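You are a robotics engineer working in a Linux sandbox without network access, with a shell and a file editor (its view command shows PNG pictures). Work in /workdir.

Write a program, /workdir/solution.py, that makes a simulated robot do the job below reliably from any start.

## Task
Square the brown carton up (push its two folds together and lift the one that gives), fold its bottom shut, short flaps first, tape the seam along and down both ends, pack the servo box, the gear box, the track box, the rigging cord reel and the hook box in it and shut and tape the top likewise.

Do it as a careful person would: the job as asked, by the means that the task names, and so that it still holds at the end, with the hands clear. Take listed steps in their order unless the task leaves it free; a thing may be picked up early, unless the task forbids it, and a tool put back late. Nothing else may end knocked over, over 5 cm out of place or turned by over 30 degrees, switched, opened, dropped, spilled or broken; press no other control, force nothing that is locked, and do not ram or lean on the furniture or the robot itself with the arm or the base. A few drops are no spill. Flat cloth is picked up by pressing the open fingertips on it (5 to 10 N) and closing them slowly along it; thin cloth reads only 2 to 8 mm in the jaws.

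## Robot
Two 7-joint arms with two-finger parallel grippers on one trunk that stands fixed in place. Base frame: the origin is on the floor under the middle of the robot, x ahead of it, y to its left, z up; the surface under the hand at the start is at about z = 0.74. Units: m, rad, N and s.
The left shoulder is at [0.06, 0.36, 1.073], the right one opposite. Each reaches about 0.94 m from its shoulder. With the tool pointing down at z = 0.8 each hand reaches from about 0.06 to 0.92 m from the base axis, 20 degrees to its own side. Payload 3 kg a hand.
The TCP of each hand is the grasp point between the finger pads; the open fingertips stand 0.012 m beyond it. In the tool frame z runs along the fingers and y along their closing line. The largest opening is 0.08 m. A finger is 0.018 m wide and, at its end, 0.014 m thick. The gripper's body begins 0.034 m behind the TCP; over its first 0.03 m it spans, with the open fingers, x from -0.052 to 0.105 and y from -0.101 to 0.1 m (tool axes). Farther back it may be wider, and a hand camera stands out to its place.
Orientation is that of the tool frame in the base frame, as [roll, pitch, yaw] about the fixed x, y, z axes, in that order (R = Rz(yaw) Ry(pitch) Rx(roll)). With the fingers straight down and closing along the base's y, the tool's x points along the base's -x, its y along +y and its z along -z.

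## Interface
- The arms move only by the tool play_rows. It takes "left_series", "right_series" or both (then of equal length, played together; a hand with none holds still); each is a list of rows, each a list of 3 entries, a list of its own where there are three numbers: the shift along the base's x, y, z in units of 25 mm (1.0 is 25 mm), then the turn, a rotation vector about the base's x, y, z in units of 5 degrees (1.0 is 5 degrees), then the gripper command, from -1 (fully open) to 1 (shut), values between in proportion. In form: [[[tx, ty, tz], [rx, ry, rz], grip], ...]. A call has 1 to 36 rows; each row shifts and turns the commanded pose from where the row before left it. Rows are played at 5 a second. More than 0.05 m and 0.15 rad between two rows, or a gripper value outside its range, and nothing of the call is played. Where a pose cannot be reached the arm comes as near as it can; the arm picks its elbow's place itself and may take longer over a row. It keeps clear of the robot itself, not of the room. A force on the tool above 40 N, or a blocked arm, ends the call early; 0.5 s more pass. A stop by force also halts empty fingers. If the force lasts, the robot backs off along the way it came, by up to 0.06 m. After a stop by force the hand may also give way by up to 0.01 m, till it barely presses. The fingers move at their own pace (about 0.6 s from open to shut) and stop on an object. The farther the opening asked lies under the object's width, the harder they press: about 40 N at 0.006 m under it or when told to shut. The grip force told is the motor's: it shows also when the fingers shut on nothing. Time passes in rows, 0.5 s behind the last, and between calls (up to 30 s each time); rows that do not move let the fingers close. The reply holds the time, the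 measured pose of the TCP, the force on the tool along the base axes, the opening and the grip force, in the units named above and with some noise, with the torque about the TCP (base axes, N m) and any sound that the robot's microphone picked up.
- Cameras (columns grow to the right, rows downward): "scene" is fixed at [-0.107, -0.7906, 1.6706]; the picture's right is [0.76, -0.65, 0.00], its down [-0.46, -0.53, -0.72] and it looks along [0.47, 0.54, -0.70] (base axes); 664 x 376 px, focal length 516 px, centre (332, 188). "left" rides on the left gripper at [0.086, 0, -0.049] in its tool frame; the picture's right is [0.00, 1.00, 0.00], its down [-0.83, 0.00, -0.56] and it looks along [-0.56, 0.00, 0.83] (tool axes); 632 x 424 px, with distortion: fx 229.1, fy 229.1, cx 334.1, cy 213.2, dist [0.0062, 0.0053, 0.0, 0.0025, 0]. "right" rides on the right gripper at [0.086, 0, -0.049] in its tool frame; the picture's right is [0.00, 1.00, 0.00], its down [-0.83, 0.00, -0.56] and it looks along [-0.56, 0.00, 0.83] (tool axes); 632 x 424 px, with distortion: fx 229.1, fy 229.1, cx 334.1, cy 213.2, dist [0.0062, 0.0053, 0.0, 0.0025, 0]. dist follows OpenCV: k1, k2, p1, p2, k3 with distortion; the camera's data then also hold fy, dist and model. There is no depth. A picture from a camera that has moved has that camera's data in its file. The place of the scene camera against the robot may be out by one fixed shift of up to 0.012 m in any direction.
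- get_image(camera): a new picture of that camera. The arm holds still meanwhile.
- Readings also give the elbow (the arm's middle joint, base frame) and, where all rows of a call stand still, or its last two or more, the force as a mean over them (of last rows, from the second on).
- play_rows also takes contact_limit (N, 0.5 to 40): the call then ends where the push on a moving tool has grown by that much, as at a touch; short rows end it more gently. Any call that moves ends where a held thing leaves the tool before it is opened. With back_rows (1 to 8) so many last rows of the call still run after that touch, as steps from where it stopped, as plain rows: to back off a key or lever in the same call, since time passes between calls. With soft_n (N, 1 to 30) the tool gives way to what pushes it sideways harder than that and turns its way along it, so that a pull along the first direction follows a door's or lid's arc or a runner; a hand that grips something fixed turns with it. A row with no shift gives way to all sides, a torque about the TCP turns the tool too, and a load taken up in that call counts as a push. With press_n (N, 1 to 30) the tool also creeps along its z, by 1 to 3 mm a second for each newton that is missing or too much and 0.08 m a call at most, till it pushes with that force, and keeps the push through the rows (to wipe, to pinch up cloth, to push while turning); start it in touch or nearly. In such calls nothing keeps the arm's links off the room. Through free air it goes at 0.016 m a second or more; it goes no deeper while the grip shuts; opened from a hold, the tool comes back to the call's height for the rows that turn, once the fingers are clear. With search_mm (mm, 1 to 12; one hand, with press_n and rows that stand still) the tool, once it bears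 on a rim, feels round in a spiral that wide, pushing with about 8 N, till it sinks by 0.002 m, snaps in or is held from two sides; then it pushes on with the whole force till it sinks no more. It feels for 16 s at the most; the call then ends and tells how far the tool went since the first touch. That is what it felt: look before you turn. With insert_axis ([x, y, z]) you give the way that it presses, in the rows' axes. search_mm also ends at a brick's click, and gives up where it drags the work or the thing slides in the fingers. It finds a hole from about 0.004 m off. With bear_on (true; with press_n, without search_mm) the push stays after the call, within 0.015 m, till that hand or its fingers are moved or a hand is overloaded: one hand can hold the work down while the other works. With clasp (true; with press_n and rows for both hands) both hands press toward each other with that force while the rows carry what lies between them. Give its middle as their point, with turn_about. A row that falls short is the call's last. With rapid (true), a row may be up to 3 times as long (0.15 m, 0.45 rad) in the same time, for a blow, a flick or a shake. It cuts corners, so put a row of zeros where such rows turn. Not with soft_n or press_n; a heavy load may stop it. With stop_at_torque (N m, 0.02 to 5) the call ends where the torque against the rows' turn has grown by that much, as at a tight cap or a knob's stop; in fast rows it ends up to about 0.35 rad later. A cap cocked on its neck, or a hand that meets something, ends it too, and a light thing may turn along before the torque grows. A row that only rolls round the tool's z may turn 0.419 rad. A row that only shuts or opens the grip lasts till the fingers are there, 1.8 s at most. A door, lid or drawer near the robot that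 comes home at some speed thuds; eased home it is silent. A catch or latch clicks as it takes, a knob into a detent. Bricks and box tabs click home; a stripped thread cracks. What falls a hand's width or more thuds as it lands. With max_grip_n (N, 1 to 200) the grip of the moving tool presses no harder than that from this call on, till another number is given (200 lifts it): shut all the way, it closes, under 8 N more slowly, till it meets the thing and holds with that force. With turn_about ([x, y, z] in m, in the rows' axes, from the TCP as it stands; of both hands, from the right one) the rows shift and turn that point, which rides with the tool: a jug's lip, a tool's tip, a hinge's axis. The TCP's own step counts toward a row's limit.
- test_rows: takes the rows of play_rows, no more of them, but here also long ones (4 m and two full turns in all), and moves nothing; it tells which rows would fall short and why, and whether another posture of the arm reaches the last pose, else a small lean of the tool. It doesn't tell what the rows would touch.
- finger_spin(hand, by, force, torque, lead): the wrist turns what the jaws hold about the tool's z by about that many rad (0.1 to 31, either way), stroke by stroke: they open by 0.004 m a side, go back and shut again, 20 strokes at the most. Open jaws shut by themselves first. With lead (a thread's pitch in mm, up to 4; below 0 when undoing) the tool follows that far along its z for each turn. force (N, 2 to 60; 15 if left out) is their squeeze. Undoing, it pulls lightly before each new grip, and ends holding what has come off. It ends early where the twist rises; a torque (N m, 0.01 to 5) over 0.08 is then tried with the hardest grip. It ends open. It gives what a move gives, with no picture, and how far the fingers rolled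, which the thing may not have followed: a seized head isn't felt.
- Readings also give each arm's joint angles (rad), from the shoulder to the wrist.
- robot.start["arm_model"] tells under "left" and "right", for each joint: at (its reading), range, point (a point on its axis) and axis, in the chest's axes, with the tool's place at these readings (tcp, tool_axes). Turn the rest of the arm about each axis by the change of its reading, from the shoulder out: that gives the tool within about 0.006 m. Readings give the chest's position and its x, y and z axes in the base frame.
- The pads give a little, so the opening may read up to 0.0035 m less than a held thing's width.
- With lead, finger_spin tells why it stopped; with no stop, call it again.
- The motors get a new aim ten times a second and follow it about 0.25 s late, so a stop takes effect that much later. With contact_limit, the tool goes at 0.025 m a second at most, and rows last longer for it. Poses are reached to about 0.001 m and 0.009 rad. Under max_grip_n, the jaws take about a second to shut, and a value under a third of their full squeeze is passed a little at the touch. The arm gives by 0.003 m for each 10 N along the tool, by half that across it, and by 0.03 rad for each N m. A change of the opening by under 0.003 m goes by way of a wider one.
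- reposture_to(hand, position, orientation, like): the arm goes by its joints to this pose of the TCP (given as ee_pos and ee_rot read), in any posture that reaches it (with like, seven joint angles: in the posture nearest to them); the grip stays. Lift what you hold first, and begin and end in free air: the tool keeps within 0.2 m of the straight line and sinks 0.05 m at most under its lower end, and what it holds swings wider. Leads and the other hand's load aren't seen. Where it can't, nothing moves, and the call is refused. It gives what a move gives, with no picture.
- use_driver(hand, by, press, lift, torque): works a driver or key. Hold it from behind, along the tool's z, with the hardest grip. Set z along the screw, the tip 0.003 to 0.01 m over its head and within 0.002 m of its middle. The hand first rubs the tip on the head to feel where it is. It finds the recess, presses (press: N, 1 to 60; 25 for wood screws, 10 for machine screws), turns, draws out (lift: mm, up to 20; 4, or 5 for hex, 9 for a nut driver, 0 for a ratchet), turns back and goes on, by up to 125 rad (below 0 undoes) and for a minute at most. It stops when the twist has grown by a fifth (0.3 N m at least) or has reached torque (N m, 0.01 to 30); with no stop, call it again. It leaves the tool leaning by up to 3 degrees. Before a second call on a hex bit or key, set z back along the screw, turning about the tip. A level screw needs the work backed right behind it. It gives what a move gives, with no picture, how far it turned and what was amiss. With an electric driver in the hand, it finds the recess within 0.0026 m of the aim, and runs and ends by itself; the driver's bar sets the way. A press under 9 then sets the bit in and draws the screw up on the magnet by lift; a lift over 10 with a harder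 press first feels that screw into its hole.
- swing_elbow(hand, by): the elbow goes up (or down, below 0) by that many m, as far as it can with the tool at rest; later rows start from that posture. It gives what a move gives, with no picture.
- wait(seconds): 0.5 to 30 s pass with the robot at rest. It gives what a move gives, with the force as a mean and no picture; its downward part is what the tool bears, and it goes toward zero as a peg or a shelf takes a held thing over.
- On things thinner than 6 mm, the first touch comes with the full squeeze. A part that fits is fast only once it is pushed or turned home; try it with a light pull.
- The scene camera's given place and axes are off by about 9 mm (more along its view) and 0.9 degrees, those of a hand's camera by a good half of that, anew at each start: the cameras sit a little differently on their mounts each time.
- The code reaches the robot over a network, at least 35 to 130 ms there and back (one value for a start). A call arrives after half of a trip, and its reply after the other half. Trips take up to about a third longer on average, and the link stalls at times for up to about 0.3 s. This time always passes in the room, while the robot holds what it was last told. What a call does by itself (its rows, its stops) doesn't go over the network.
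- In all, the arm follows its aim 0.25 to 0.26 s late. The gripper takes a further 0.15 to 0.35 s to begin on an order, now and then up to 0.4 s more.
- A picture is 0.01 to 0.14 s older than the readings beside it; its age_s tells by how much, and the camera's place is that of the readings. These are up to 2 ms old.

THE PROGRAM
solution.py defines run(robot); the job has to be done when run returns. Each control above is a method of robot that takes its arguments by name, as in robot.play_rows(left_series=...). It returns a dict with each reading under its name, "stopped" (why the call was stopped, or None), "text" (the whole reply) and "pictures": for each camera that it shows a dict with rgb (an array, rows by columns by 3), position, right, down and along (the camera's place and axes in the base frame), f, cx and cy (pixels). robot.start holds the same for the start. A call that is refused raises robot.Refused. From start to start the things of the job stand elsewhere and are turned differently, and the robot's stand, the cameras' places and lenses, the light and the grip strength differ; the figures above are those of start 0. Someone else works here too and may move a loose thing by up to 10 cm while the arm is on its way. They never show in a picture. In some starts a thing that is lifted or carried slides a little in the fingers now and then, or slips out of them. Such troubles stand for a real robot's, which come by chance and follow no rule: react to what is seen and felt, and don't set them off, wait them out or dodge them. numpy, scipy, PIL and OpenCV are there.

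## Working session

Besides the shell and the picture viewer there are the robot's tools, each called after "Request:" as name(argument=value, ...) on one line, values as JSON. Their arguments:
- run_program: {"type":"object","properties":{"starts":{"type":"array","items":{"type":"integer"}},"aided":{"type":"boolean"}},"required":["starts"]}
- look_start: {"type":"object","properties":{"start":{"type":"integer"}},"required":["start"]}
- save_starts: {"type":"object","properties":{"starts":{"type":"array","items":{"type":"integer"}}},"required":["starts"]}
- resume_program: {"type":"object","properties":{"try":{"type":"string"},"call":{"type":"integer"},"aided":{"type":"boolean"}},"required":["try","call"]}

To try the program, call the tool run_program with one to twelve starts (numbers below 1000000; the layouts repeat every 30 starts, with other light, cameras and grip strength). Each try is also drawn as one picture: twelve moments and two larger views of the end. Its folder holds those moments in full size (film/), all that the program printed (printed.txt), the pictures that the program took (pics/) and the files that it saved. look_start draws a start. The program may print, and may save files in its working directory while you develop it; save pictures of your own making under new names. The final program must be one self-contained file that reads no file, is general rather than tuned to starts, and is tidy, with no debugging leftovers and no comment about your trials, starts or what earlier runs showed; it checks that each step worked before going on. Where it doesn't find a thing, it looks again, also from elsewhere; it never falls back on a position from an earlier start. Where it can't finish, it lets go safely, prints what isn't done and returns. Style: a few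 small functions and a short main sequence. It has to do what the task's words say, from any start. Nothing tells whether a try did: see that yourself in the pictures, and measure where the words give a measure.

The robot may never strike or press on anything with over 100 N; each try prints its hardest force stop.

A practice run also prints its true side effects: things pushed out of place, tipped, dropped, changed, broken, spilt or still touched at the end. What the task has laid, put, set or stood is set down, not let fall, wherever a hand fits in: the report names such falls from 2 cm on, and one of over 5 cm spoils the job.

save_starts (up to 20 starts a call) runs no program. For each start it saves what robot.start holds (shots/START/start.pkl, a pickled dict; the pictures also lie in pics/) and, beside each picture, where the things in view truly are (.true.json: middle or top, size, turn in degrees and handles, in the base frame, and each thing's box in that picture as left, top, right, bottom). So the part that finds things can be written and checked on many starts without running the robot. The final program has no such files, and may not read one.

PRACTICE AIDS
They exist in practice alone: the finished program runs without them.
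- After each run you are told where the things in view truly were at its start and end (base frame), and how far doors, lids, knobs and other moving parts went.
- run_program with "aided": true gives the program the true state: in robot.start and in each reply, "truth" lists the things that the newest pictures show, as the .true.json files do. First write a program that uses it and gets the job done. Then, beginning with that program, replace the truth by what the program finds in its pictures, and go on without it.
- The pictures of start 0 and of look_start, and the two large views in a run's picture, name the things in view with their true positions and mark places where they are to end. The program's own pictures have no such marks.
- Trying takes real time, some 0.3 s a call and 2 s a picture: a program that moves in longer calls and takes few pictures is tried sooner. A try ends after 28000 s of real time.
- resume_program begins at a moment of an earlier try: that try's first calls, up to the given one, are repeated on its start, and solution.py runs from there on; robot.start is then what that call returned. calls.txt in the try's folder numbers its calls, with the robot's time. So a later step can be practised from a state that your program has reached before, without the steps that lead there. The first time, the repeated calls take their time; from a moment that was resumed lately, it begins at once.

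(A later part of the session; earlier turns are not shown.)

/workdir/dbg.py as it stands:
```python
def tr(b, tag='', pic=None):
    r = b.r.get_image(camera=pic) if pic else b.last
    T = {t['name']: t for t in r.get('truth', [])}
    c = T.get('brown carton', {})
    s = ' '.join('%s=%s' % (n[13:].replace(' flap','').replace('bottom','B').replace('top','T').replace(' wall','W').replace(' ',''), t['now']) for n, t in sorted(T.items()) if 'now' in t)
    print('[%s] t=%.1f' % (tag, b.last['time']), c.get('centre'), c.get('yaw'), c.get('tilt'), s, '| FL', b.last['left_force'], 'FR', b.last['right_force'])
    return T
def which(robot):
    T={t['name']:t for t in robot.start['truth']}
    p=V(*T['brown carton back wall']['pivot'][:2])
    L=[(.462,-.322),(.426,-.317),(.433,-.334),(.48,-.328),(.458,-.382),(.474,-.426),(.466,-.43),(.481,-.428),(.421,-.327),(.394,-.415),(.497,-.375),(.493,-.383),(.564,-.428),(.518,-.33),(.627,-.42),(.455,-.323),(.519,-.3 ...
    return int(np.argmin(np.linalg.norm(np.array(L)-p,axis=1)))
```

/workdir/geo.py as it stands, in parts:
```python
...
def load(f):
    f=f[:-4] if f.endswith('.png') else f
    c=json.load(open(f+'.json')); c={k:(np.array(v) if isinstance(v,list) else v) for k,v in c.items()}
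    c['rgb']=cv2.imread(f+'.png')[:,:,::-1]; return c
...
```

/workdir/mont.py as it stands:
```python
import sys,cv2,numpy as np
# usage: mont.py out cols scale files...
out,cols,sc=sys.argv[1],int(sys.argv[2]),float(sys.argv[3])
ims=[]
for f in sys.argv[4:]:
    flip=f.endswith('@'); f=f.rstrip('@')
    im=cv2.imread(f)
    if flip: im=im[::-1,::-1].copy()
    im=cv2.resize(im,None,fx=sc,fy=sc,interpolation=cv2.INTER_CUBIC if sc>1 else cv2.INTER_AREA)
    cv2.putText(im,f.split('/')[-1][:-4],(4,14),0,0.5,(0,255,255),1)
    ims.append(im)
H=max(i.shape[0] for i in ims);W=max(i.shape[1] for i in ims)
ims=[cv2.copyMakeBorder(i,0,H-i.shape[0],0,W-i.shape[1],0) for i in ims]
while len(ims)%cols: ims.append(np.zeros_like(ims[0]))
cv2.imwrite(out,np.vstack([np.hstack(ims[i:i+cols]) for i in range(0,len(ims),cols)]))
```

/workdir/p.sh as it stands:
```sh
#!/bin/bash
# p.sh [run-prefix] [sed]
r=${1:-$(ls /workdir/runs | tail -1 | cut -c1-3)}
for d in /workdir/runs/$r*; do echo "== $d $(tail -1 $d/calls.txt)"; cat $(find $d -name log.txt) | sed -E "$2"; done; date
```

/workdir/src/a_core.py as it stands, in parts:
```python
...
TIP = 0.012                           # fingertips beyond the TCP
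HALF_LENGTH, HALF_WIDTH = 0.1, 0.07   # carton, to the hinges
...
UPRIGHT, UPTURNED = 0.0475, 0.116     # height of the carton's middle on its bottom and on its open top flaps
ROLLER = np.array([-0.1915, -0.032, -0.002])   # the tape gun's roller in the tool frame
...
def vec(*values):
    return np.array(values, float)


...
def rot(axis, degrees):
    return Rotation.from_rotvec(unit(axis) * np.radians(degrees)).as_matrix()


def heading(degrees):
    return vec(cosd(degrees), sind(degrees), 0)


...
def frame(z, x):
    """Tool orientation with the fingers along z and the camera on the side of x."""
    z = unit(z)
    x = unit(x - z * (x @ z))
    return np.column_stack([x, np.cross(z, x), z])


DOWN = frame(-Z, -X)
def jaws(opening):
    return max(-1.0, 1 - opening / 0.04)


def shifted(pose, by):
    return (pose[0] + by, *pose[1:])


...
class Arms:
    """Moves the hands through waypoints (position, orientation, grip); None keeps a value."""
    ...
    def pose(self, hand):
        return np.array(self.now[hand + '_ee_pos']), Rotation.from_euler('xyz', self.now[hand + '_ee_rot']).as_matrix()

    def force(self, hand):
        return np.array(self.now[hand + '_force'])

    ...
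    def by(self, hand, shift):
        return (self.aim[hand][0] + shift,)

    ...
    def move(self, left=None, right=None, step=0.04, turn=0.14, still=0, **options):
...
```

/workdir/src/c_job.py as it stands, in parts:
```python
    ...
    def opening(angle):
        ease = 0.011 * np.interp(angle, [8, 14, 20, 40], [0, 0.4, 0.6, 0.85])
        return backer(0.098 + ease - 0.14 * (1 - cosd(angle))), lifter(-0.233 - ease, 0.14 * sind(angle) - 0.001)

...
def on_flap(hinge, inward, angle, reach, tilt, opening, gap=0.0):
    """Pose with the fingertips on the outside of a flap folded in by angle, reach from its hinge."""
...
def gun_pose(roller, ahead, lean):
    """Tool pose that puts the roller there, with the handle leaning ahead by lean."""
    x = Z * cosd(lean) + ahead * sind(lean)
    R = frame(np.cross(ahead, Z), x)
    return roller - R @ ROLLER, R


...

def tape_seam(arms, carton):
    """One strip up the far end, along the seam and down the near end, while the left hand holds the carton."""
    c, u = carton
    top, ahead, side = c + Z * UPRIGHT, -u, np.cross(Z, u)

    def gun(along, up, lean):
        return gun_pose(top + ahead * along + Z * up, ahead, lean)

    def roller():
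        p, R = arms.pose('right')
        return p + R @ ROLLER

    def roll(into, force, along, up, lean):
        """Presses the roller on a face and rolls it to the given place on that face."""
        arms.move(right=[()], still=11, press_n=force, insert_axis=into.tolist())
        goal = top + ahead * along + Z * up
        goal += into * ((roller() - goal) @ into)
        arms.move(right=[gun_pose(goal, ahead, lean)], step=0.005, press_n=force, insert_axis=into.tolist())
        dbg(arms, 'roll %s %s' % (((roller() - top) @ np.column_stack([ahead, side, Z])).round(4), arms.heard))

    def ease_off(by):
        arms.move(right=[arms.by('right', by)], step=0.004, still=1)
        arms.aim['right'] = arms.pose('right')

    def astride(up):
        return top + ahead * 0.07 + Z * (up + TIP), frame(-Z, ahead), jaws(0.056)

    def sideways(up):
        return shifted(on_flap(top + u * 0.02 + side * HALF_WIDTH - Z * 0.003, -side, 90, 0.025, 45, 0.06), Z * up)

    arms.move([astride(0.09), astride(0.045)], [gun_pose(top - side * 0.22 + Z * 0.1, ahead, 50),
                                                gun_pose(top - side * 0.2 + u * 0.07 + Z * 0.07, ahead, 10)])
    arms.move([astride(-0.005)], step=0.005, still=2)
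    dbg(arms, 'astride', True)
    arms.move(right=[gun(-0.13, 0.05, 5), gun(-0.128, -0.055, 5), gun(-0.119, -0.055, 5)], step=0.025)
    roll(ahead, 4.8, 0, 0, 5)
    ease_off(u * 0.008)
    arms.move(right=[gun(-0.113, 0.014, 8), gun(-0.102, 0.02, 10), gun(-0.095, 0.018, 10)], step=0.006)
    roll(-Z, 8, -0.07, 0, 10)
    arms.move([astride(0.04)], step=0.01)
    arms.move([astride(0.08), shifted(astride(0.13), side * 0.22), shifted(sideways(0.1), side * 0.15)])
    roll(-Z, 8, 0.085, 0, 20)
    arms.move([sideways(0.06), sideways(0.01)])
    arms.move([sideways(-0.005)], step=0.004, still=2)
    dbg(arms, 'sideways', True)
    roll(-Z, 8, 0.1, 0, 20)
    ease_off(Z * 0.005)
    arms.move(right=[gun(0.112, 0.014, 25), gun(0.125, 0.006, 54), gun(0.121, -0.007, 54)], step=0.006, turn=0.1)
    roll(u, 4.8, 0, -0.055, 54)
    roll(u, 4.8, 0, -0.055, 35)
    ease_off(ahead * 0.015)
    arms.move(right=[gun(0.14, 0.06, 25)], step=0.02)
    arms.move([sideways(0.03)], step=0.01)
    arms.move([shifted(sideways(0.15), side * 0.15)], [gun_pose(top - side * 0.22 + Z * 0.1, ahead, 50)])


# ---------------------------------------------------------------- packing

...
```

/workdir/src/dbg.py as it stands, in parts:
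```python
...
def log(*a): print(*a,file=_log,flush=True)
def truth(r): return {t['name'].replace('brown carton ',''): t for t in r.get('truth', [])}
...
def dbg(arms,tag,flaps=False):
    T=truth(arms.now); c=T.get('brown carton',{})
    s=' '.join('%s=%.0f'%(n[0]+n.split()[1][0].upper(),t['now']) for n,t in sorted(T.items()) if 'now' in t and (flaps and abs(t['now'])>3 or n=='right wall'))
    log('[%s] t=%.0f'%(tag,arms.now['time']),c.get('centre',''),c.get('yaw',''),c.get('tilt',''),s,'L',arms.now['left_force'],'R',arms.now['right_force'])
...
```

Request:
resume_program(try="040_start8", call=76, aided=true)

```text
start 8: the program ran to its end; ended at 201 s after 12 calls; force stops 0; side effects: kit carton back bottom is still touched; kit carton front bottom is still touched; parcel gun is still touched; picture: runs/041_start8/film.png
truly, at the start (base frame, m): brown carton middle [0.479, -0.094, 0.742], turned -104.0 degrees; servo box middle [0.455, 0.195, 0.759], turned -86.0 degrees; brown carton inside top [0.441, -0.085, 0.813], turned -104.0 degrees; gear box middle [0.455, 0.095, 0.758], turned -95.0 degrees; track box middle [0.365, 0.187, 0.76], turned -93.0 degrees; rigging cord reel middle [0.365, 0.085, 0.76], turned 90.0 degrees; hook box middle [0.542, 0.13, 0.761], turned -84.0 degrees; brown carton back wall middle [0.445, -0.23, 0.751], turned to 178.0 degrees (shut 90.0, open 0.0); brown carton back top flap middle [0.524, -0.25, 0.751], turned to 0.0 degrees (shut 90.0, open 0.0); brown carton right wall middle [0.438, -0.26, 0.744], turned to 2.0 degrees (shut 90.0, open 0.0); brown carton right top flap middle [0.513, -0.278, 0.744], turned to -0.0 degrees (shut 90.0, open 0.0); brown carton back bottom flap middle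 [0.367, -0.21, 0.751], turned to 0.0 degrees (shut 90.0, open 0.0); brown carton right bottom flap middle [0.363, -0.241, 0.744], turned to -0.0 degrees (shut 90.0, open 0.0); brown carton front top flap middle [0.558, -0.114, 0.742], turned to 0.0 degrees (shut 90.0, open 0.0); brown carton left wall middle [0.487, -0.065, 0.748], turned to 2.0 degrees (shut 90.0, open 0.0); brown carton left top flap middle [0.562, -0.084, 0.748], turned to 0.0 degrees (shut 90.0, open 0.0)
truly, at the end (base frame, m): brown carton middle [0.459, -0.052, 0.856], turned -155.0 degrees; servo box middle [0.455, 0.195, 0.759], turned -86.0 degrees; brown carton inside top [0.49, -0.117, 0.896], turned -155.0 degrees; gear box middle [0.455, 0.095, 0.758], turned -95.0 degrees; track box middle [0.365, 0.187, 0.76], turned -93.0 degrees; rigging cord reel middle [0.365, 0.085, 0.76], turned 90.0 degrees; brown carton right bottom flap middle [0.429, -0.146, 0.898], turned to 89.7 degrees (shut 90.0, open 0.0); brown carton right wall middle [0.397, -0.161, 0.856], turned to 89.1 degrees (shut 90.0, open 0.0); brown carton back bottom flap middle [0.503, -0.151, 0.902], turned to 89.7 degrees (shut 90.0, open 0.0); red tape gun middle [0.625, -0.052, 1.051], turned 40.0 degrees; brown carton front bottom flap middle [0.475, -0.085, 0.902], turned to 90.0 degrees (shut 90.0, open 0.0); brown carton back wall middle [0.518, -0.183, 0.856], turned to 90.9 degrees (shut 90.0, open 0.0); brown carton left bottom flap middle [0.549, -0.09, 0.898], turned to 89.7 degrees (shut 90.0, open 0.0); brown carton right top flap middle [0.397, -0.161, 0.779], turned to -0.0 degrees (shut 90.0, open 0.0); brown carton back top flap middle [0.518, -0.183, 0.775], turned to 1.3 degrees (shut 90.0, open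 0.0); brown carton left wall middle [0.581, -0.075, 0.856], turned to 89.1 degrees (shut 90.0, open 0.0)
truly, parts that move: brown carton back wall turns from 90 (shut) to 0 (open) degrees: 178 at the start, 45 to 178 on the way, 90.9 at the end; brown carton back top flap turns from 90 (shut) to 0 (open) degrees: 0 at the start, -0.5 to 1.3 on the way, 1.3 at the end; brown carton right wall turns from 90 (shut) to 0 (open) degrees: 2 at the start, 2 to 135 on the way, 89.1 at the end; brown carton right top flap turns from 90 (shut) to 0 (open) degrees: -0 at the start, -0 to -0 on the way, -0 at the end; brown carton back bottom flap turns from 90 (shut) to 0 (open) degrees: 0 at the start, -0.5 to 89.7 on the way, 89.7 at the end; brown carton right bottom flap turns from 90 (shut) to 0 (open) degrees: -0 at the start, -0 to 134.1 on the way, 89.7 at the end; brown carton front top flap turns from 90 (shut) to 0 (open) degrees: 0 at the start, 0 to 1 on the way, 0.2 at the end; brown carton left wall turns from 90 (shut) to 0 (open) degrees: 2 at the start, 2 to 135 on the way, 89.1 at the end
```

```bash
cd /workdir && ./p.sh; ls runs/041*/pics
```

```text
== /workdir/runs/041_start8 88 201.2 s get_image
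press [-0.116  -0.0018 -0.0534] F [-0.8 -0.9 -0.1] T [ 0.02 -0.    0.01]  [0.46, -0.052, 0.856]
press [-0.1154 -0.002  -0.0537] F [-2.1  0.5  0.8] T [ 0.   -0.26 -0.01]  [0.46, -0.052, 0.856]
press [-0.1154 -0.0019 -0.0535] F [-2.1 -1.   0.8] T [ 0.04 -0.35 -0.05]  [0.46, -0.052, 0.856]
time: 194.7
left_ee_pos: [0.4285, -0.147, 0.9161]
left_ee_rot: [-3.138, -0.002, -2.707]
left_force: [0.8, -0.1, 9.5]
left_mean force: [0.6, 0.55, 10.02]
left_wrist_torque: [0.0, 0.0, 0.01]
left_opening: 0.0549
left_finger_force: 0.1
left_joint angles: [0.171, 0.602, 0.853, 1.888, -0.569, 0.909, 1.735]
left_elbow: [0.2685, 0.2608, 1.301]
right_ee_pos: [0.6061, -0.0618, 1.0437]
right_ee_rot: [1.564, -1.471, -2.693]
right_force: [2.3, 0.0, -3.4]
right_mean force: [2.18, 0.81, -4.11]
right_wrist_torque: [0.11, -0.34, -0.05]
right_opening: 0.022
right_finger_force: 26.1
right_joint angles: [0.625, 0.656, -0.604, 1.721, 1.62, 2.039, 0.71]
right_elbow: [0.285, -0.2549, 1.2794]
right joints allow a turn about the tool's z of: [1.222, -4.363]
chest position: [-0.0001, 0.0003, 1.0729]
chest axes: [[1.0, 0.0, 0.0], [0.0, 1.0, -0.0001], [0.0, 0.0001, 1.0]]
roll [-0.1146 -0.0019 -0.0442] F [-2.7  0.5  0.6] T [ 0.04 -0.4  -0.03]  [0.46, -0.052, 0.856]
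roll [-0.1144 -0.002  -0.0357] F [-3.1 -0.4  0.1] T [ 0.03 -0.45 -0.06]  [0.459, -0.052, 0.857]
roll [-0.1142 -0.0009 -0.0263] F [-2.6 -0.1  0.7] T [ 0.03 -0.52 -0.08]  [0.459, -0.052, 0.857]
roll [-0.1136 -0.0019 -0.0176] F [-3.1  0.4 -0.3] T [ 0.01 -0.61 -0.06] heard: rip [0.459, -0.053, 0.857]
roll [-0.1136 -0.002  -0.0083] F [-3.4 -1.2 -0.5] T [ 0.01 -0.59 -0.04]  [0.459, -0.053, 0.857]
roll [-0.1113 -0.0022  0.0013] F [-1.8 -0.1  1.8] T [-0.03 -0.37 -0.02]  [0.459, -0.052, 0.856]
time: 200.8
left_ee_pos: [0.4286, -0.1467, 0.916]
left_ee_rot: [-3.138, -0.002, -2.707]
left_force: [0.1, 0.6, 10.3]
left_wrist_torque: [0.03, 0.01, 0.01]
left_opening: 0.055
left_finger_force: 0.0
left_joint angles: [0.171, 0.602, 0.853, 1.888, -0.569, 0.909, 1.735]
left_elbow: [0.2685, 0.2608, 1.301]
right_ee_pos: [0.6059, -0.0619, 1.0982]
right_ee_rot: [1.588, -1.491, -2.721]
right_force: [1.7, 0.7, -2.4]
right_wrist_torque: [0.18, -0.32, -0.02]
right_opening: 0.0221
right_finger_force: 26.2
right_joint angles: [0.627, 0.557, -0.604, 1.726, 1.606, 2.023, 0.817]
right_elbow: [0.27, -0.2636, 1.3061]
right joints allow a turn about the tool's z of: [1.222, -4.363]
chest position: [-0.0001, 0.0003, 1.0729]
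chest axes: [[1.0, 0.0, 0.0], [0.0, 1.0, -0.0001], [0.0, 0.0001, 1.0]]
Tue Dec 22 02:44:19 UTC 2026
112_scene.json
112_scene.png
113_right.json
113_right.png
114_left.json
114_left.png
```

```bash
cd /workdir && cat > t_wall.py <<'E'
def run(robot):
    arms = Arms(robot); arms.grip['right']=1
    c,u=vec(0.49,-0.116,0.856),heading(25)
    top, ahead, side = c + Z * UPRIGHT, -u, np.cross(Z, u)
    F=np.column_stack([ahead, side, Z])
    def roller():
        p, R = arms.pose('right'); return p + R @ ROLLER
    def show(tag):
        T=truth(arms.now)
        log(tag,((roller()-top)@F).round(4),'F',(arms.force('right')@F+[0,0,4.2]).round(1),'T',(vec(*arms.now['right_wrist_torque'])@F).round(2),arms.opening('right'),arms.now['right_finger_force'],arms.heard, T.get('brown carton',{}).get('centre'))
    for i in range(14):
        arms.move(right=[arms.by('right',ahead*.0015)], still=1); show('in %.1f'%(1.5*i+1.5))
    arms.move(right=[arms.by('right',-ahead*.021)], still=1); show('out')
    for i in range(7):
        arms.move(right=[arms.by('right',ahead*.002)], still=1); show('in %.1f'%(2*i+2))
    for i in range(5):
        arms.move(right=[arms.by('right',Z*.01)], step=.005); show('up')
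E
cd src; cat a_core.py dbg.py b_truth.py c_job.py ../t_wall.py > ../solution.py; cd ..; python3 - <<'E'
import pickle
for s in range(0,30):
    d=pickle.load(open(f'/workdir/shots/{s}/start.pkl','rb'))
    if s==0: print(d.keys()); print(d['text'][:1500])
E
```

```text
dict_keys(['stopped', 'text', 'time', 'left_ee_pos', 'left_ee_rot', 'left_force', 'left_wrist_torque', 'left_opening', 'left_finger_force', 'left_joint angles', 'left_elbow', 'right_ee_pos', 'right_ee_rot', 'right_force', 'right_wrist_torque', 'right_opening', 'right_finger_force', 'right_joint angles', 'right_elbow', 'chest position', 'chest axes', 'pictures', 'arm_model'])
time: 0.0
left_ee_pos: [0.4588, 0.2524, 0.9955]
left_ee_rot: [-3.141, 0.0, -3.141]
left_force: [0.2, 0.7, -0.7]
left_wrist_torque: [0.01, -0.01, 0.0]
left_opening: 0.08
left_finger_force: 0.0
left_joint angles: [0.148, -0.302, 0.115, 2.608, 0.047, 0.836, 0.229]
left_elbow: [0.0441, 0.3534, 1.4012]
right_ee_pos: [0.4875, -0.2303, 1.0396]
right_ee_rot: [-3.141, 0.0, 3.141]
right_force: [0.1, 0.2, -0.7]
right_wrist_torque: [-0.02, 0.02, 0.01]
right_opening: 0.0799
right_finger_force: 0.1
right_joint angles: [0.126, -0.269, 0.162, 2.447, 0.052, 0.96, 0.253]
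right_elbow: [0.0526, -0.3464, 1.3993]
chest position: [0.0001, -0.0001, 1.0732]
chest axes: [[1.0, 0.0, 0.0], [0.0, 1.0, 0.0], [0.0, 0.0, 1.0]]
```

Request:
resume_program(try="040_start8", call=76, aided=true)

```text
start 8: the program ran to its end; ended at 219 s after 27 calls; force stops 0; side effects: kit carton back bottom is still touched; kit carton front bottom is still touched; parcel gun is still touched; picture: runs/042_start8/film.png
truly, at the start (base frame, m): brown carton middle [0.479, -0.094, 0.742], turned -104.0 degrees; servo box middle [0.455, 0.195, 0.759], turned -86.0 degrees; brown carton inside top [0.441, -0.085, 0.813], turned -104.0 degrees; gear box middle [0.455, 0.095, 0.758], turned -95.0 degrees; track box middle [0.365, 0.187, 0.76], turned -93.0 degrees; rigging cord reel middle [0.365, 0.085, 0.76], turned 90.0 degrees; hook box middle [0.542, 0.13, 0.761], turned -84.0 degrees; brown carton back wall middle [0.445, -0.23, 0.751], turned to 178.0 degrees (shut 90.0, open 0.0); brown carton back top flap middle [0.524, -0.25, 0.751], turned to 0.0 degrees (shut 90.0, open 0.0); brown carton right wall middle [0.438, -0.26, 0.744], turned to 2.0 degrees (shut 90.0, open 0.0); brown carton right top flap middle [0.513, -0.278, 0.744], turned to -0.0 degrees (shut 90.0, open 0.0); brown carton back bottom flap middle [0.367, -0.21, 0.751], turned to 0.0 degrees (shut 90.0, open 0.0); brown carton right bottom flap middle [0.363, -0.241, 0.744], turned to -0.0 degrees (shut 90.0, open 0.0); brown carton front top flap middle [0.558, -0.114, 0.742], turned to 0.0 degrees (shut 90.0, open 0.0); brown carton left wall middle [0.487, -0.065, 0.748], turned to 2.0 degrees (shut 90.0, open 0.0); brown carton left top flap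 middle [0.562, -0.084, 0.748], turned to 0.0 degrees (shut 90.0, open 0.0)
truly, at the end (base frame, m): brown carton middle [0.458, -0.052, 0.857], turned -155.0 degrees; servo box middle [0.455, 0.195, 0.759], turned -86.0 degrees; brown carton inside top [0.489, -0.117, 0.896], turned -155.0 degrees; gear box middle [0.455, 0.095, 0.758], turned -95.0 degrees; track box middle [0.365, 0.187, 0.76], turned -93.0 degrees; rigging cord reel middle [0.365, 0.085, 0.76], turned 90.0 degrees; brown carton right bottom flap middle [0.428, -0.147, 0.898], turned to 89.7 degrees (shut 90.0, open 0.0); brown carton right wall middle [0.396, -0.162, 0.856], turned to 88.9 degrees (shut 90.0, open 0.0); brown carton back bottom flap middle [0.502, -0.151, 0.902], turned to 89.7 degrees (shut 90.0, open 0.0); red tape gun middle [0.62, -0.053, 1.045], turned 36.0 degrees; brown carton front bottom flap middle [0.473, -0.085, 0.902], turned to 90.0 degrees (shut 90.0, open 0.0); brown carton back wall middle [0.518, -0.183, 0.857], turned to 91.1 degrees (shut 90.0, open 0.0); brown carton left bottom flap middle [0.547, -0.089, 0.899], turned to 89.7 degrees (shut 90.0, open 0.0); brown carton right top flap middle [0.396, -0.161, 0.779], turned to -0.0 degrees (shut 90.0, open 0.0); brown carton back top flap middle [0.517, -0.182, 0.775], turned to 1.4 degrees (shut 90.0, open 0.0); brown carton left wall middle [0.58, -0.074, 0.857], turned to 88.9 degrees (shut 90.0, open 0.0)
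truly, parts that move: brown carton back wall turns from 90 (shut) to 0 (open) degrees: 178 at the start, 90.9 to 178 on the way, 91.1 at the end; brown carton back top flap turns from 90 (shut) to 0 (open) degrees: 0 at the start, 0 to 1.4 on the way, 1.4 at the end; brown carton right wall turns from 90 (shut) to 0 (open) degrees: 2 at the start, 2 to 89.1 on the way, 88.9 at the end; brown carton right top flap turns from 90 (shut) to 0 (open) degrees: -0 at the start, -0 to -0 on the way, -0 at the end; brown carton back bottom flap turns from 90 (shut) to 0 (open) degrees: 0 at the start, 0 to 89.7 on the way, 89.7 at the end; brown carton right bottom flap turns from 90 (shut) to 0 (open) degrees: -0 at the start, -0 to 89.7 on the way, 89.7 at the end; brown carton front top flap turns from 90 (shut) to 0 (open) degrees: 0 at the start, 0 to 0 on the way, 0 at the end; brown carton left wall turns from 90 (shut) to 0 (open) degrees: 2 at the start, 2 to 89.1 on the way, 88.9 at the end
```

```bash
cd /workdir && ./p.sh
```

```text
== /workdir/runs/042_start8 103 218.9 s play_rows
in 1.5 [-0.1176 -0.0016 -0.0536] F [ 0.3  0.7 -1.2] T [ 0.03  0.16 -0.03] 0.022 26.0  [0.46, -0.052, 0.856]
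in 3.0 [-0.1162 -0.0022 -0.0536] F [ 0.2 -0.   0.2] T [0.01 0.08 0.05] 0.022 26.1  [0.46, -0.052, 0.856]
in 4.5 [-0.1155 -0.0011 -0.053 ] F [-1.3  0.3  0.3] T [ 0.06 -0.15  0.01] 0.022 26.1  [0.46, -0.052, 0.856]
in 6.0 [-0.1154 -0.0011 -0.053 ] F [-2.2 -0.3 -0.1] T [ 0.   -0.17 -0.02] 0.022 25.9  [0.46, -0.052, 0.856]
in 7.5 [-0.1152 -0.0013 -0.053 ] F [-2.2 -0.8  0.2] T [ 0.02 -0.39 -0.03] 0.0222 25.6  [0.46, -0.052, 0.857]
in 9.0 [-0.115  -0.0006 -0.0531] F [-3.3 -0.3 -0.2] T [ 0.06 -0.5  -0.05] 0.0222 26.2  [0.459, -0.052, 0.856]
in 10.5 [-0.1145 -0.0008 -0.0531] F [-4.6 -0.5 -0.1] T [ 0.06 -0.63 -0.06] 0.0222 26.4  [0.459, -0.052, 0.857]
in 12.0 [-0.1138 -0.0004 -0.0526] F [-4.  -0.4  0.4] T [ 0.09 -0.7  -0.05] 0.0222 25.8  [0.459, -0.052, 0.857]
in 13.5 [-0.1127 -0.0001 -0.054 ] F [-4.   0.2  0.4] T [ 0.05 -0.69 -0.13] 0.022 26.4  [0.459, -0.052, 0.856]
in 15.0 [-0.1112 -0.0001 -0.054 ] F [-4.7  0.4  0.2] T [-0.01 -0.74 -0.07] 0.0221 25.4  [0.459, -0.052, 0.856]
in 16.5 [-0.1096  0.0002 -0.0541] F [-5.9  0.2 -0.7] T [ 0.04 -0.78 -0.05] 0.0221 25.7  [0.459, -0.052, 0.856]
in 18.0 [-0.1082  0.0002 -0.0543] F [-4.9 -0.1  0.2] T [ 0.01 -0.81 -0.09] 0.0222 25.8  [0.459, -0.052, 0.856]
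in 19.5 [-0.1062  0.0002 -0.0542] F [-4.7  0.7 -0.3] T [-0.01 -0.81 -0.08] 0.0226 25.9  [0.459, -0.052, 0.856]
in 21.0 [-0.1043  0.0002 -0.0543] F [-4.7  0.6  0.8] T [ 0.04 -0.83 -0.07] 0.0228 26.0  [0.458, -0.052, 0.856]
out [-0.1172 -0.0017 -0.0541] F [0.9 0.5 0.2] T [-0.01  0.11  0.02] 0.022 25.7  [0.459, -0.052, 0.856]
in 2.0 [-0.1161 -0.0015 -0.0535] F [-0.2 -0.1  0.4] T [ 0.01  0.1  -0.01] 0.022 25.7  [0.459, -0.052, 0.856]
in 4.0 [-0.1146 -0.001  -0.0541] F [ 0.1 -0.4 -0.3] T [-0.    0.1  -0.01] 0.022 26.0  [0.459, -0.052, 0.856]
in 6.0 [-0.114   0.0003 -0.054 ] F [-0.9 -0.4  0.5] T [-0.   -0.11 -0.03] 0.0217 26.2  [0.459, -0.052, 0.856]
in 8.0 [-0.1141  0.     -0.0538] F [-2.1  0.1 -0.5] T [ 0.   -0.45 -0.04] 0.0221 25.9  [0.459, -0.052, 0.856]
in 10.0 [-0.1137  0.0004 -0.054 ] F [-4.7 -1.   0.3] T [ 0.06 -0.68 -0.09] 0.0221 26.5  [0.458, -0.052, 0.856]
in 12.0 [-0.112   0.0008 -0.0543] F [-4.4  0.8  0.1] T [ 0.02 -0.71 -0.07] 0.0219 25.9  [0.458, -0.052, 0.856]
in 14.0 [-0.1108  0.0009 -0.054 ] F [-4.7  0.7  0.4] T [ 0.03 -0.76 -0.07] 0.022 25.8  [0.458, -0.052, 0.856]
up [-0.1107  0.0007 -0.0434] F [-3.5 -0.3  0. ] T [-0.   -0.66 -0.06] 0.022 26.5 heard: rip [0.458, -0.052, 0.856]
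up [-0.1103 -0.0003 -0.0339] F [-3.9  1.5 -0.4] T [-0.02 -0.63 -0.05] 0.022 25.8  [0.458, -0.052, 0.856]
up [-0.1102 -0.0007 -0.0253] F [-3.7 -0.4 -0.3] T [ 0.01 -0.71 -0.08] 0.022 26.0  [0.458, -0.052, 0.857]
up [-0.1102 -0.     -0.0142] F [-3.5  0.9  0.4] T [ 0.01 -0.6  -0.07] 0.022 26.0  [0.458, -0.052, 0.857]
up [-0.1102 -0.0005 -0.0046] F [-4.4  0.3 -0.7] T [-0.02 -0.68 -0.09] 0.022 26.3 heard: rip [0.458, -0.052, 0.857]
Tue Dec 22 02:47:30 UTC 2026
```

```bash
cd /workdir && python3 - <<'E'
s=open('src/c_job.py').read()
a=s.index("def tape_seam"); b=s.index("# ---------------------------------------------------------------- packing")
s=s[:a]+'''def tape_seam(arms, carton):
    """One strip up the far end, along the seam and down the near end, while the left hand holds the carton."""
    c, u = carton
    top, ahead, side = c + Z * UPRIGHT, -u, np.cross(Z, u)

    def gun(along, up, lean):
        return gun_pose(top + ahead * along + Z * up, ahead, lean)

    def roller():
        p, R = arms.pose('right')
        return p + R @ ROLLER

    def show(tag):
        F = np.column_stack([ahead, side, Z])
        log('   ', tag, ((roller() - top) @ F).round(4), 'F', (arms.force('right') @ F + Z * 4.2).round(1),
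            'T %.2f' % (vec(*arms.now['right_wrist_torque']) @ side), arms.opening('right'), arms.heard)

    def bear_on_wall(inward, give):
        """The torque on the wrist tells the roller's force more finely than the force reading does."""
        free = vec(*arms.now['right_wrist_torque']) @ side
        lever = np.cross(roller() - arms.pose('right')[0], -inward) @ side
        force = 0
        for _ in range(6):
            arms.move(right=[arms.by('right', inward * (4.6 - force) * give)], step=0.003, still=1)
            force = (vec(*arms.now['right_wrist_torque']) @ side - free) / lever
            show('bear %.1f' % force)
            if force > 4:
                break

    def roll_on_top(along, lean):
        goal = top + ahead * along
        goal[2] = roller()[2]
        arms.move(right=[gun_pose(goal, ahead, lean)], step=0.005, press_n=8, insert_axis=[0, 0, -1])
        show('top')

    def astride(up):
        return top + ahead * 0.07 + Z * (up + TIP), frame(-Z, ahead), jaws(0.056)

    def sideways(up):
        return shifted(on_flap(top + u * 0.02 + side * HALF_WIDTH - Z * 0.003, -side, 90, 0.025, 45, 0.06), Z * up)

    arms.move([astride(0.09), astride(0.045)], [gun_pose(top - side * 0.22 + Z * 0.1, ahead, 50),
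                                                gun_pose(top - side * 0.2 + u * 0.07 + Z * 0.07, ahead, 10)])
    arms.move([astride(-0.005)], step=0.005, still=2)
    dbg(arms, 'astride', True)
    arms.move(right=[gun(-0.13, 0.05, 5), gun(-0.128, -0.055, 5), gun(-0.12, -0.055, 5)], step=0.025, still=2)
    bear_on_wall(ahead, 0.0014)
    arms.move(right=[arms.by('right', Z * 0.052)], step=0.005)
    show('far')
    arms.move(right=[gun(-0.117, 0, 5), gun(-0.113, 0.014, 8), gun(-0.102, 0.02, 10), gun(-0.095, 0.016, 10)], step=0.006)
    arms.move(right=[()], still=9, press_n=8, insert_axis=[0, 0, -1])
    roll_on_top(-0.07, 10)
    arms.move([astride(0.04)], step=0.01)
    arms.move([astride(0.08), shifted(astride(0.13), side * 0.22), shifted(sideways(0.1), side * 0.15)])
    roll_on_top(0.085, 20)
    arms.move([sideways(0.06), sideways(0.01)])
    arms.move([sideways(-0.005)], step=0.004, still=2)
    dbg(arms, 'sideways', True)
    roll_on_top(0.097, 20)
    arms.move(right=[arms.by('right', Z * 0.005)], step=0.004, still=1)
    arms.aim['right'] = arms.pose('right')
    arms.move(right=[gun(0.112, 0.014, 25), gun(0.125, 0.006, 54), gun(0.12, -0.007, 54)], step=0.006, turn=0.1, still=2)
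    show('corner')
    bear_on_wall(u, 0.0008)
    for _ in range(6):
        arms.move(right=[arms.by('right', -Z * 0.008)], step=0.005)
        show('near')
    p, R = arms.aim['right']
    for lean in (50, 46, 42, 38, 34):
        arms.move(right=[gun_pose(p + R @ ROLLER, ahead, lean)], step=0.005)
        show('lean %d' % lean)
    arms.move(right=[arms.by('right', ahead * 0.02)], step=0.004)
    arms.move(right=[gun(0.14, 0.06, 25)], step=0.02)
    arms.move([sideways(0.03)], step=0.01)
    arms.move([shifted(sideways(0.15), side * 0.15)], [gun_pose(top - side * 0.22 + Z * 0.1, ahead, 50)])
    show('away')


'''+s[b:]
open('src/c_job.py','w').write(s)
E
cat > t_tape.py <<'E'
def run(robot):
    arms = Arms(robot); arms.grip['right']=1
    c,u=vec(0.49,-0.116,0.856),heading(25)
    arms.move([arms.by('left',Z*.09)],[arms.by('right',Z*.15)],step=.015)
    try: tape_seam(arms,(c,u))
    except Trouble as t: log(t)
    robot.get_image(camera='scene')
    R=rot(Z,180)@rot(Y,0)@DOWN
    arms.move(right=[(vec(.42,-.45,1.15),)])
    arms.move([(vec(.55,.05,1.1),rot(Z,-80)@DOWN),(vec(.6,-.06,1.05),rot(Z,-155)@DOWN)],still=2)
    robot.get_image(camera='left')
E
cd src; cat a_core.py dbg.py b_truth.py c_job.py ../t_tape.py > ../solution.py
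```

```text
(no output)
```

Request:
resume_program(try="040_start8", call=76, aided=true)

```text
start 8: the program crashed; ended at 275 s after 44 calls; force stops 0; side effects: parcel gun is still touched; picture: runs/043_start8/film.png
truly, at the start (base frame, m): brown carton middle [0.479, -0.094, 0.742], turned -104.0 degrees; servo box middle [0.455, 0.195, 0.759], turned -86.0 degrees; brown carton inside top [0.441, -0.085, 0.813], turned -104.0 degrees; gear box middle [0.455, 0.095, 0.758], turned -95.0 degrees; track box middle [0.365, 0.187, 0.76], turned -93.0 degrees; rigging cord reel middle [0.365, 0.085, 0.76], turned 90.0 degrees; hook box middle [0.542, 0.13, 0.761], turned -84.0 degrees; brown carton back wall middle [0.445, -0.23, 0.751], turned to 178.0 degrees (shut 90.0, open 0.0); brown carton back top flap middle [0.524, -0.25, 0.751], turned to 0.0 degrees (shut 90.0, open 0.0); brown carton right wall middle [0.438, -0.26, 0.744], turned to 2.0 degrees (shut 90.0, open 0.0); brown carton right top flap middle [0.513, -0.278, 0.744], turned to -0.0 degrees (shut 90.0, open 0.0); brown carton back bottom flap middle [0.367, -0.21, 0.751], turned to 0.0 degrees (shut 90.0, open 0.0); brown carton right bottom flap middle [0.363, -0.241, 0.744], turned to -0.0 degrees (shut 90.0, open 0.0); brown carton front top flap middle [0.558, -0.114, 0.742], turned to 0.0 degrees (shut 90.0, open 0.0); brown carton left wall middle [0.487, -0.065, 0.748], turned to 2.0 degrees (shut 90.0, open 0.0); brown carton left top flap middle [0.562, -0.084, 0.748], turned to 0.0 degrees (shut 90.0, open 0.0)
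truly, at the end (base frame, m): brown carton middle [0.458, -0.052, 0.856], turned -155.0 degrees; servo box middle [0.455, 0.195, 0.759], turned -86.0 degrees; brown carton inside top [0.489, -0.117, 0.896], turned -155.0 degrees; gear box middle [0.455, 0.095, 0.758], turned -95.0 degrees; track box middle [0.365, 0.187, 0.76], turned -93.0 degrees; rigging cord reel middle [0.365, 0.085, 0.76], turned 90.0 degrees; red tape gun middle [0.467, -0.431, 1.129], turned 26.0 degrees; brown carton front bottom flap middle [0.474, -0.084, 0.902], turned to 90.3 degrees (shut 90.0, open 0.0); brown carton left bottom flap middle [0.548, -0.089, 0.898], turned to 90.0 degrees (shut 90.0, open 0.0); brown carton right bottom flap middle [0.428, -0.146, 0.898], turned to 90.0 degrees (shut 90.0, open 0.0); brown carton back bottom flap middle [0.502, -0.15, 0.902], turned to 90.1 degrees (shut 90.0, open 0.0); brown carton left wall middle [0.58, -0.074, 0.856], turned to 89.1 degrees (shut 90.0, open 0.0); brown carton right wall middle [0.396, -0.16, 0.856], turned to 89.1 degrees (shut 90.0, open 0.0); goods board middle [0.45, 0.145, 0.743], turned -90.0 degrees; brown carton back wall middle [0.517, -0.183, 0.856], turned to 90.9 degrees (shut 90.0, open 0.0); brown carton right top flap middle [0.395, -0.16, 0.779], turned to -0.0 degrees (shut 90.0, open 0.0)
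truly, parts that move: brown carton back wall turns from 90 (shut) to 0 (open) degrees: 178 at the start, 90.9 to 178 on the way, 90.9 at the end; brown carton back top flap turns from 90 (shut) to 0 (open) degrees: 0 at the start, 0 to 1.7 on the way, 0.7 at the end; brown carton right wall turns from 90 (shut) to 0 (open) degrees: 2 at the start, 2 to 89.1 on the way, 89.1 at the end; brown carton right top flap turns from 90 (shut) to 0 (open) degrees: -0 at the start, -0 to -0 on the way, -0 at the end; brown carton back bottom flap turns from 90 (shut) to 0 (open) degrees: 0 at the start, 0 to 90.4 on the way, 90.1 at the end; brown carton right bottom flap turns from 90 (shut) to 0 (open) degrees: -0 at the start, -0 to 90 on the way, 90 at the end; brown carton front top flap turns from 90 (shut) to 0 (open) degrees: 0 at the start, 0 to 0 on the way, 0 at the end; brown carton left wall turns from 90 (shut) to 0 (open) degrees: 2 at the start, 2 to 89.1 on the way, 89.1 at the end
Traceback (most recent call last):
  File "solution.py", line 502, in run
    arms.move([(vec(.55,.05,1.1),rot(Z,-80)@DOWN),(vec(.6,-.06,1.05),rot(Z,-155)@DOWN)],still=2)
    ~~~~~~~~~^^^^^^^^^^^^^^^^^^^^^^^^^^^^^^^^^^^^^^^^^^^^^^^^^^^^^^^^^^^^^^^^^^^^^^^^^^^^^^^^^^^
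  File "solution.py", line 124, in move
    raise Trouble('the %s hand fell short' % hand)
<run_path>.Trouble: the left hand fell short
```

```bash
cd /workdir && ./p.sh; python3 mont.py v/a.png 2 1.2 runs/043*/pics/*.png
```

```text
== /workdir/runs/043_start8 120 275.2 s play_rows
[astride] t=200 [0.458, -0.053, 0.856] -155.0 90 bB=90 bW=91 fB=90 lB=90 lW=89 rB=90 rW=89 L [-1.3, 0.4, 22.0] R [-0.2, -0.6, -3.8]
    bear -0.0 [-0.1149  0.0019 -0.0554] F [0.3 0.4 0.9] T 0.11 0.022 
    bear 3.3 [-0.1134  0.0022 -0.0552] F [-4.2  1.4  0.5] T -0.54 0.0219 
    bear 4.1 [-0.113   0.0019 -0.056 ] F [-4.7  0.9  0.8] T -0.69 0.0219 
    far [-0.1112  0.0009 -0.0051] F [-3.9 -0.6  0.9] T -0.57 0.0222 heard: rip, rip
    top [-0.0709  0.0004  0.0117] F [-0.5  0.2  7.8] T -0.07 0.022 heard: rip
    top [ 0.0851 -0.0019  0.0116] F [-0.5 -0.3  9.3] T -0.08 0.022 heard: rip, rip, rip, rip, ripheard: rip
[sideways] t=236 [0.458, -0.053, 0.856] -155.0 90 bB=90 bW=91 fB=90 lB=90 lW=89 rB=90 rW=89 L [-2.8, -0.4, 25.4] R [1.2, -0.7, 3.0]
    top [0.0972 0.0003 0.0116] F [-0.7  0.9  7.1] T -0.22 0.022 
    corner [ 0.1193 -0.0007 -0.0078] F [-0.1 -0.5 -0.2] T 0.32 0.022 
    bear 2.3 [ 0.1176  0.0002 -0.008 ] F [ 2.8 -0.3  1.2] T 0.64 0.022 
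    bear 3.2 [ 0.1166  0.0005 -0.0085] F [3.2 0.8 0. ] T 0.75 0.022 
    bear 3.6 [ 0.1159  0.0005 -0.0089] F [3.6 0.3 0. ] T 0.81 0.022 
    bear 3.7 [ 0.1146  0.0007 -0.0082] F [3.8 1.1 1. ] T 0.82 0.0221 heard: rip
    bear 3.8 [ 0.1138 -0.0003 -0.0091] F [ 3.  -0.4  1.6] T 0.84 0.0224 
    bear 3.6 [ 0.1137 -0.0004 -0.009 ] F [ 3.7 -0.1 -0.3] T 0.82 0.0225 
    near [ 0.1127 -0.0006 -0.0167] F [ 4.  -0.2  1. ] T 0.84 0.0225 heard: rip
    near [ 0.1129 -0.0002 -0.023 ] F [3.4 0.6 0. ] T 0.83 0.0226 
    near [ 0.1129 -0.0005 -0.0319] F [2.4 0.6 0.9] T 0.70 0.0226 
    near [ 0.1126 -0.0004 -0.0409] F [4.5 0.8 0.3] T 0.80 0.0226 heard: rip
    near [ 0.1116 -0.0002 -0.0479] F [ 4.4 -0.3  0.9] T 0.77 0.0224 
    near [ 0.1113  0.0003 -0.0563] F [ 3.4 -0.1 -0.5] T 0.73 0.0224 
    lean 50 [ 0.1113 -0.0002 -0.0551] F [ 2.3 -0.2  0.8] T 0.73 0.0224 
    lean 46 [ 0.1105 -0.0003 -0.0547] F [3.8 1.1 0. ] T 0.79 0.0224 
  TXT t=261 ['heard: snap'] 
    lean 42 [ 0.1112 -0.0002 -0.0548] F [3.9 0.4 1.5] T 0.72 0.0224 heard: snap
    lean 38 [ 0.1133 -0.0001 -0.0544] F [ 6.6 -0.   3. ] T 0.70 0.0225 
    lean 34 [ 0.1146  0.0001 -0.0546] F [10.8  0.8  8.5] T 0.84 0.023 
    away [ 0.0014 -0.2229  0.1018] F [0.3 0.1 0.4] T 0.27 0.0229 
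  TXT t=275 ['left hand out of reach, approached as far as the arm can: row 4 (row 4: joint 7 at its end (1 is at the shoulder); short by 0.003 m and 0.07 rad)'] 
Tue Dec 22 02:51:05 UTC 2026
```

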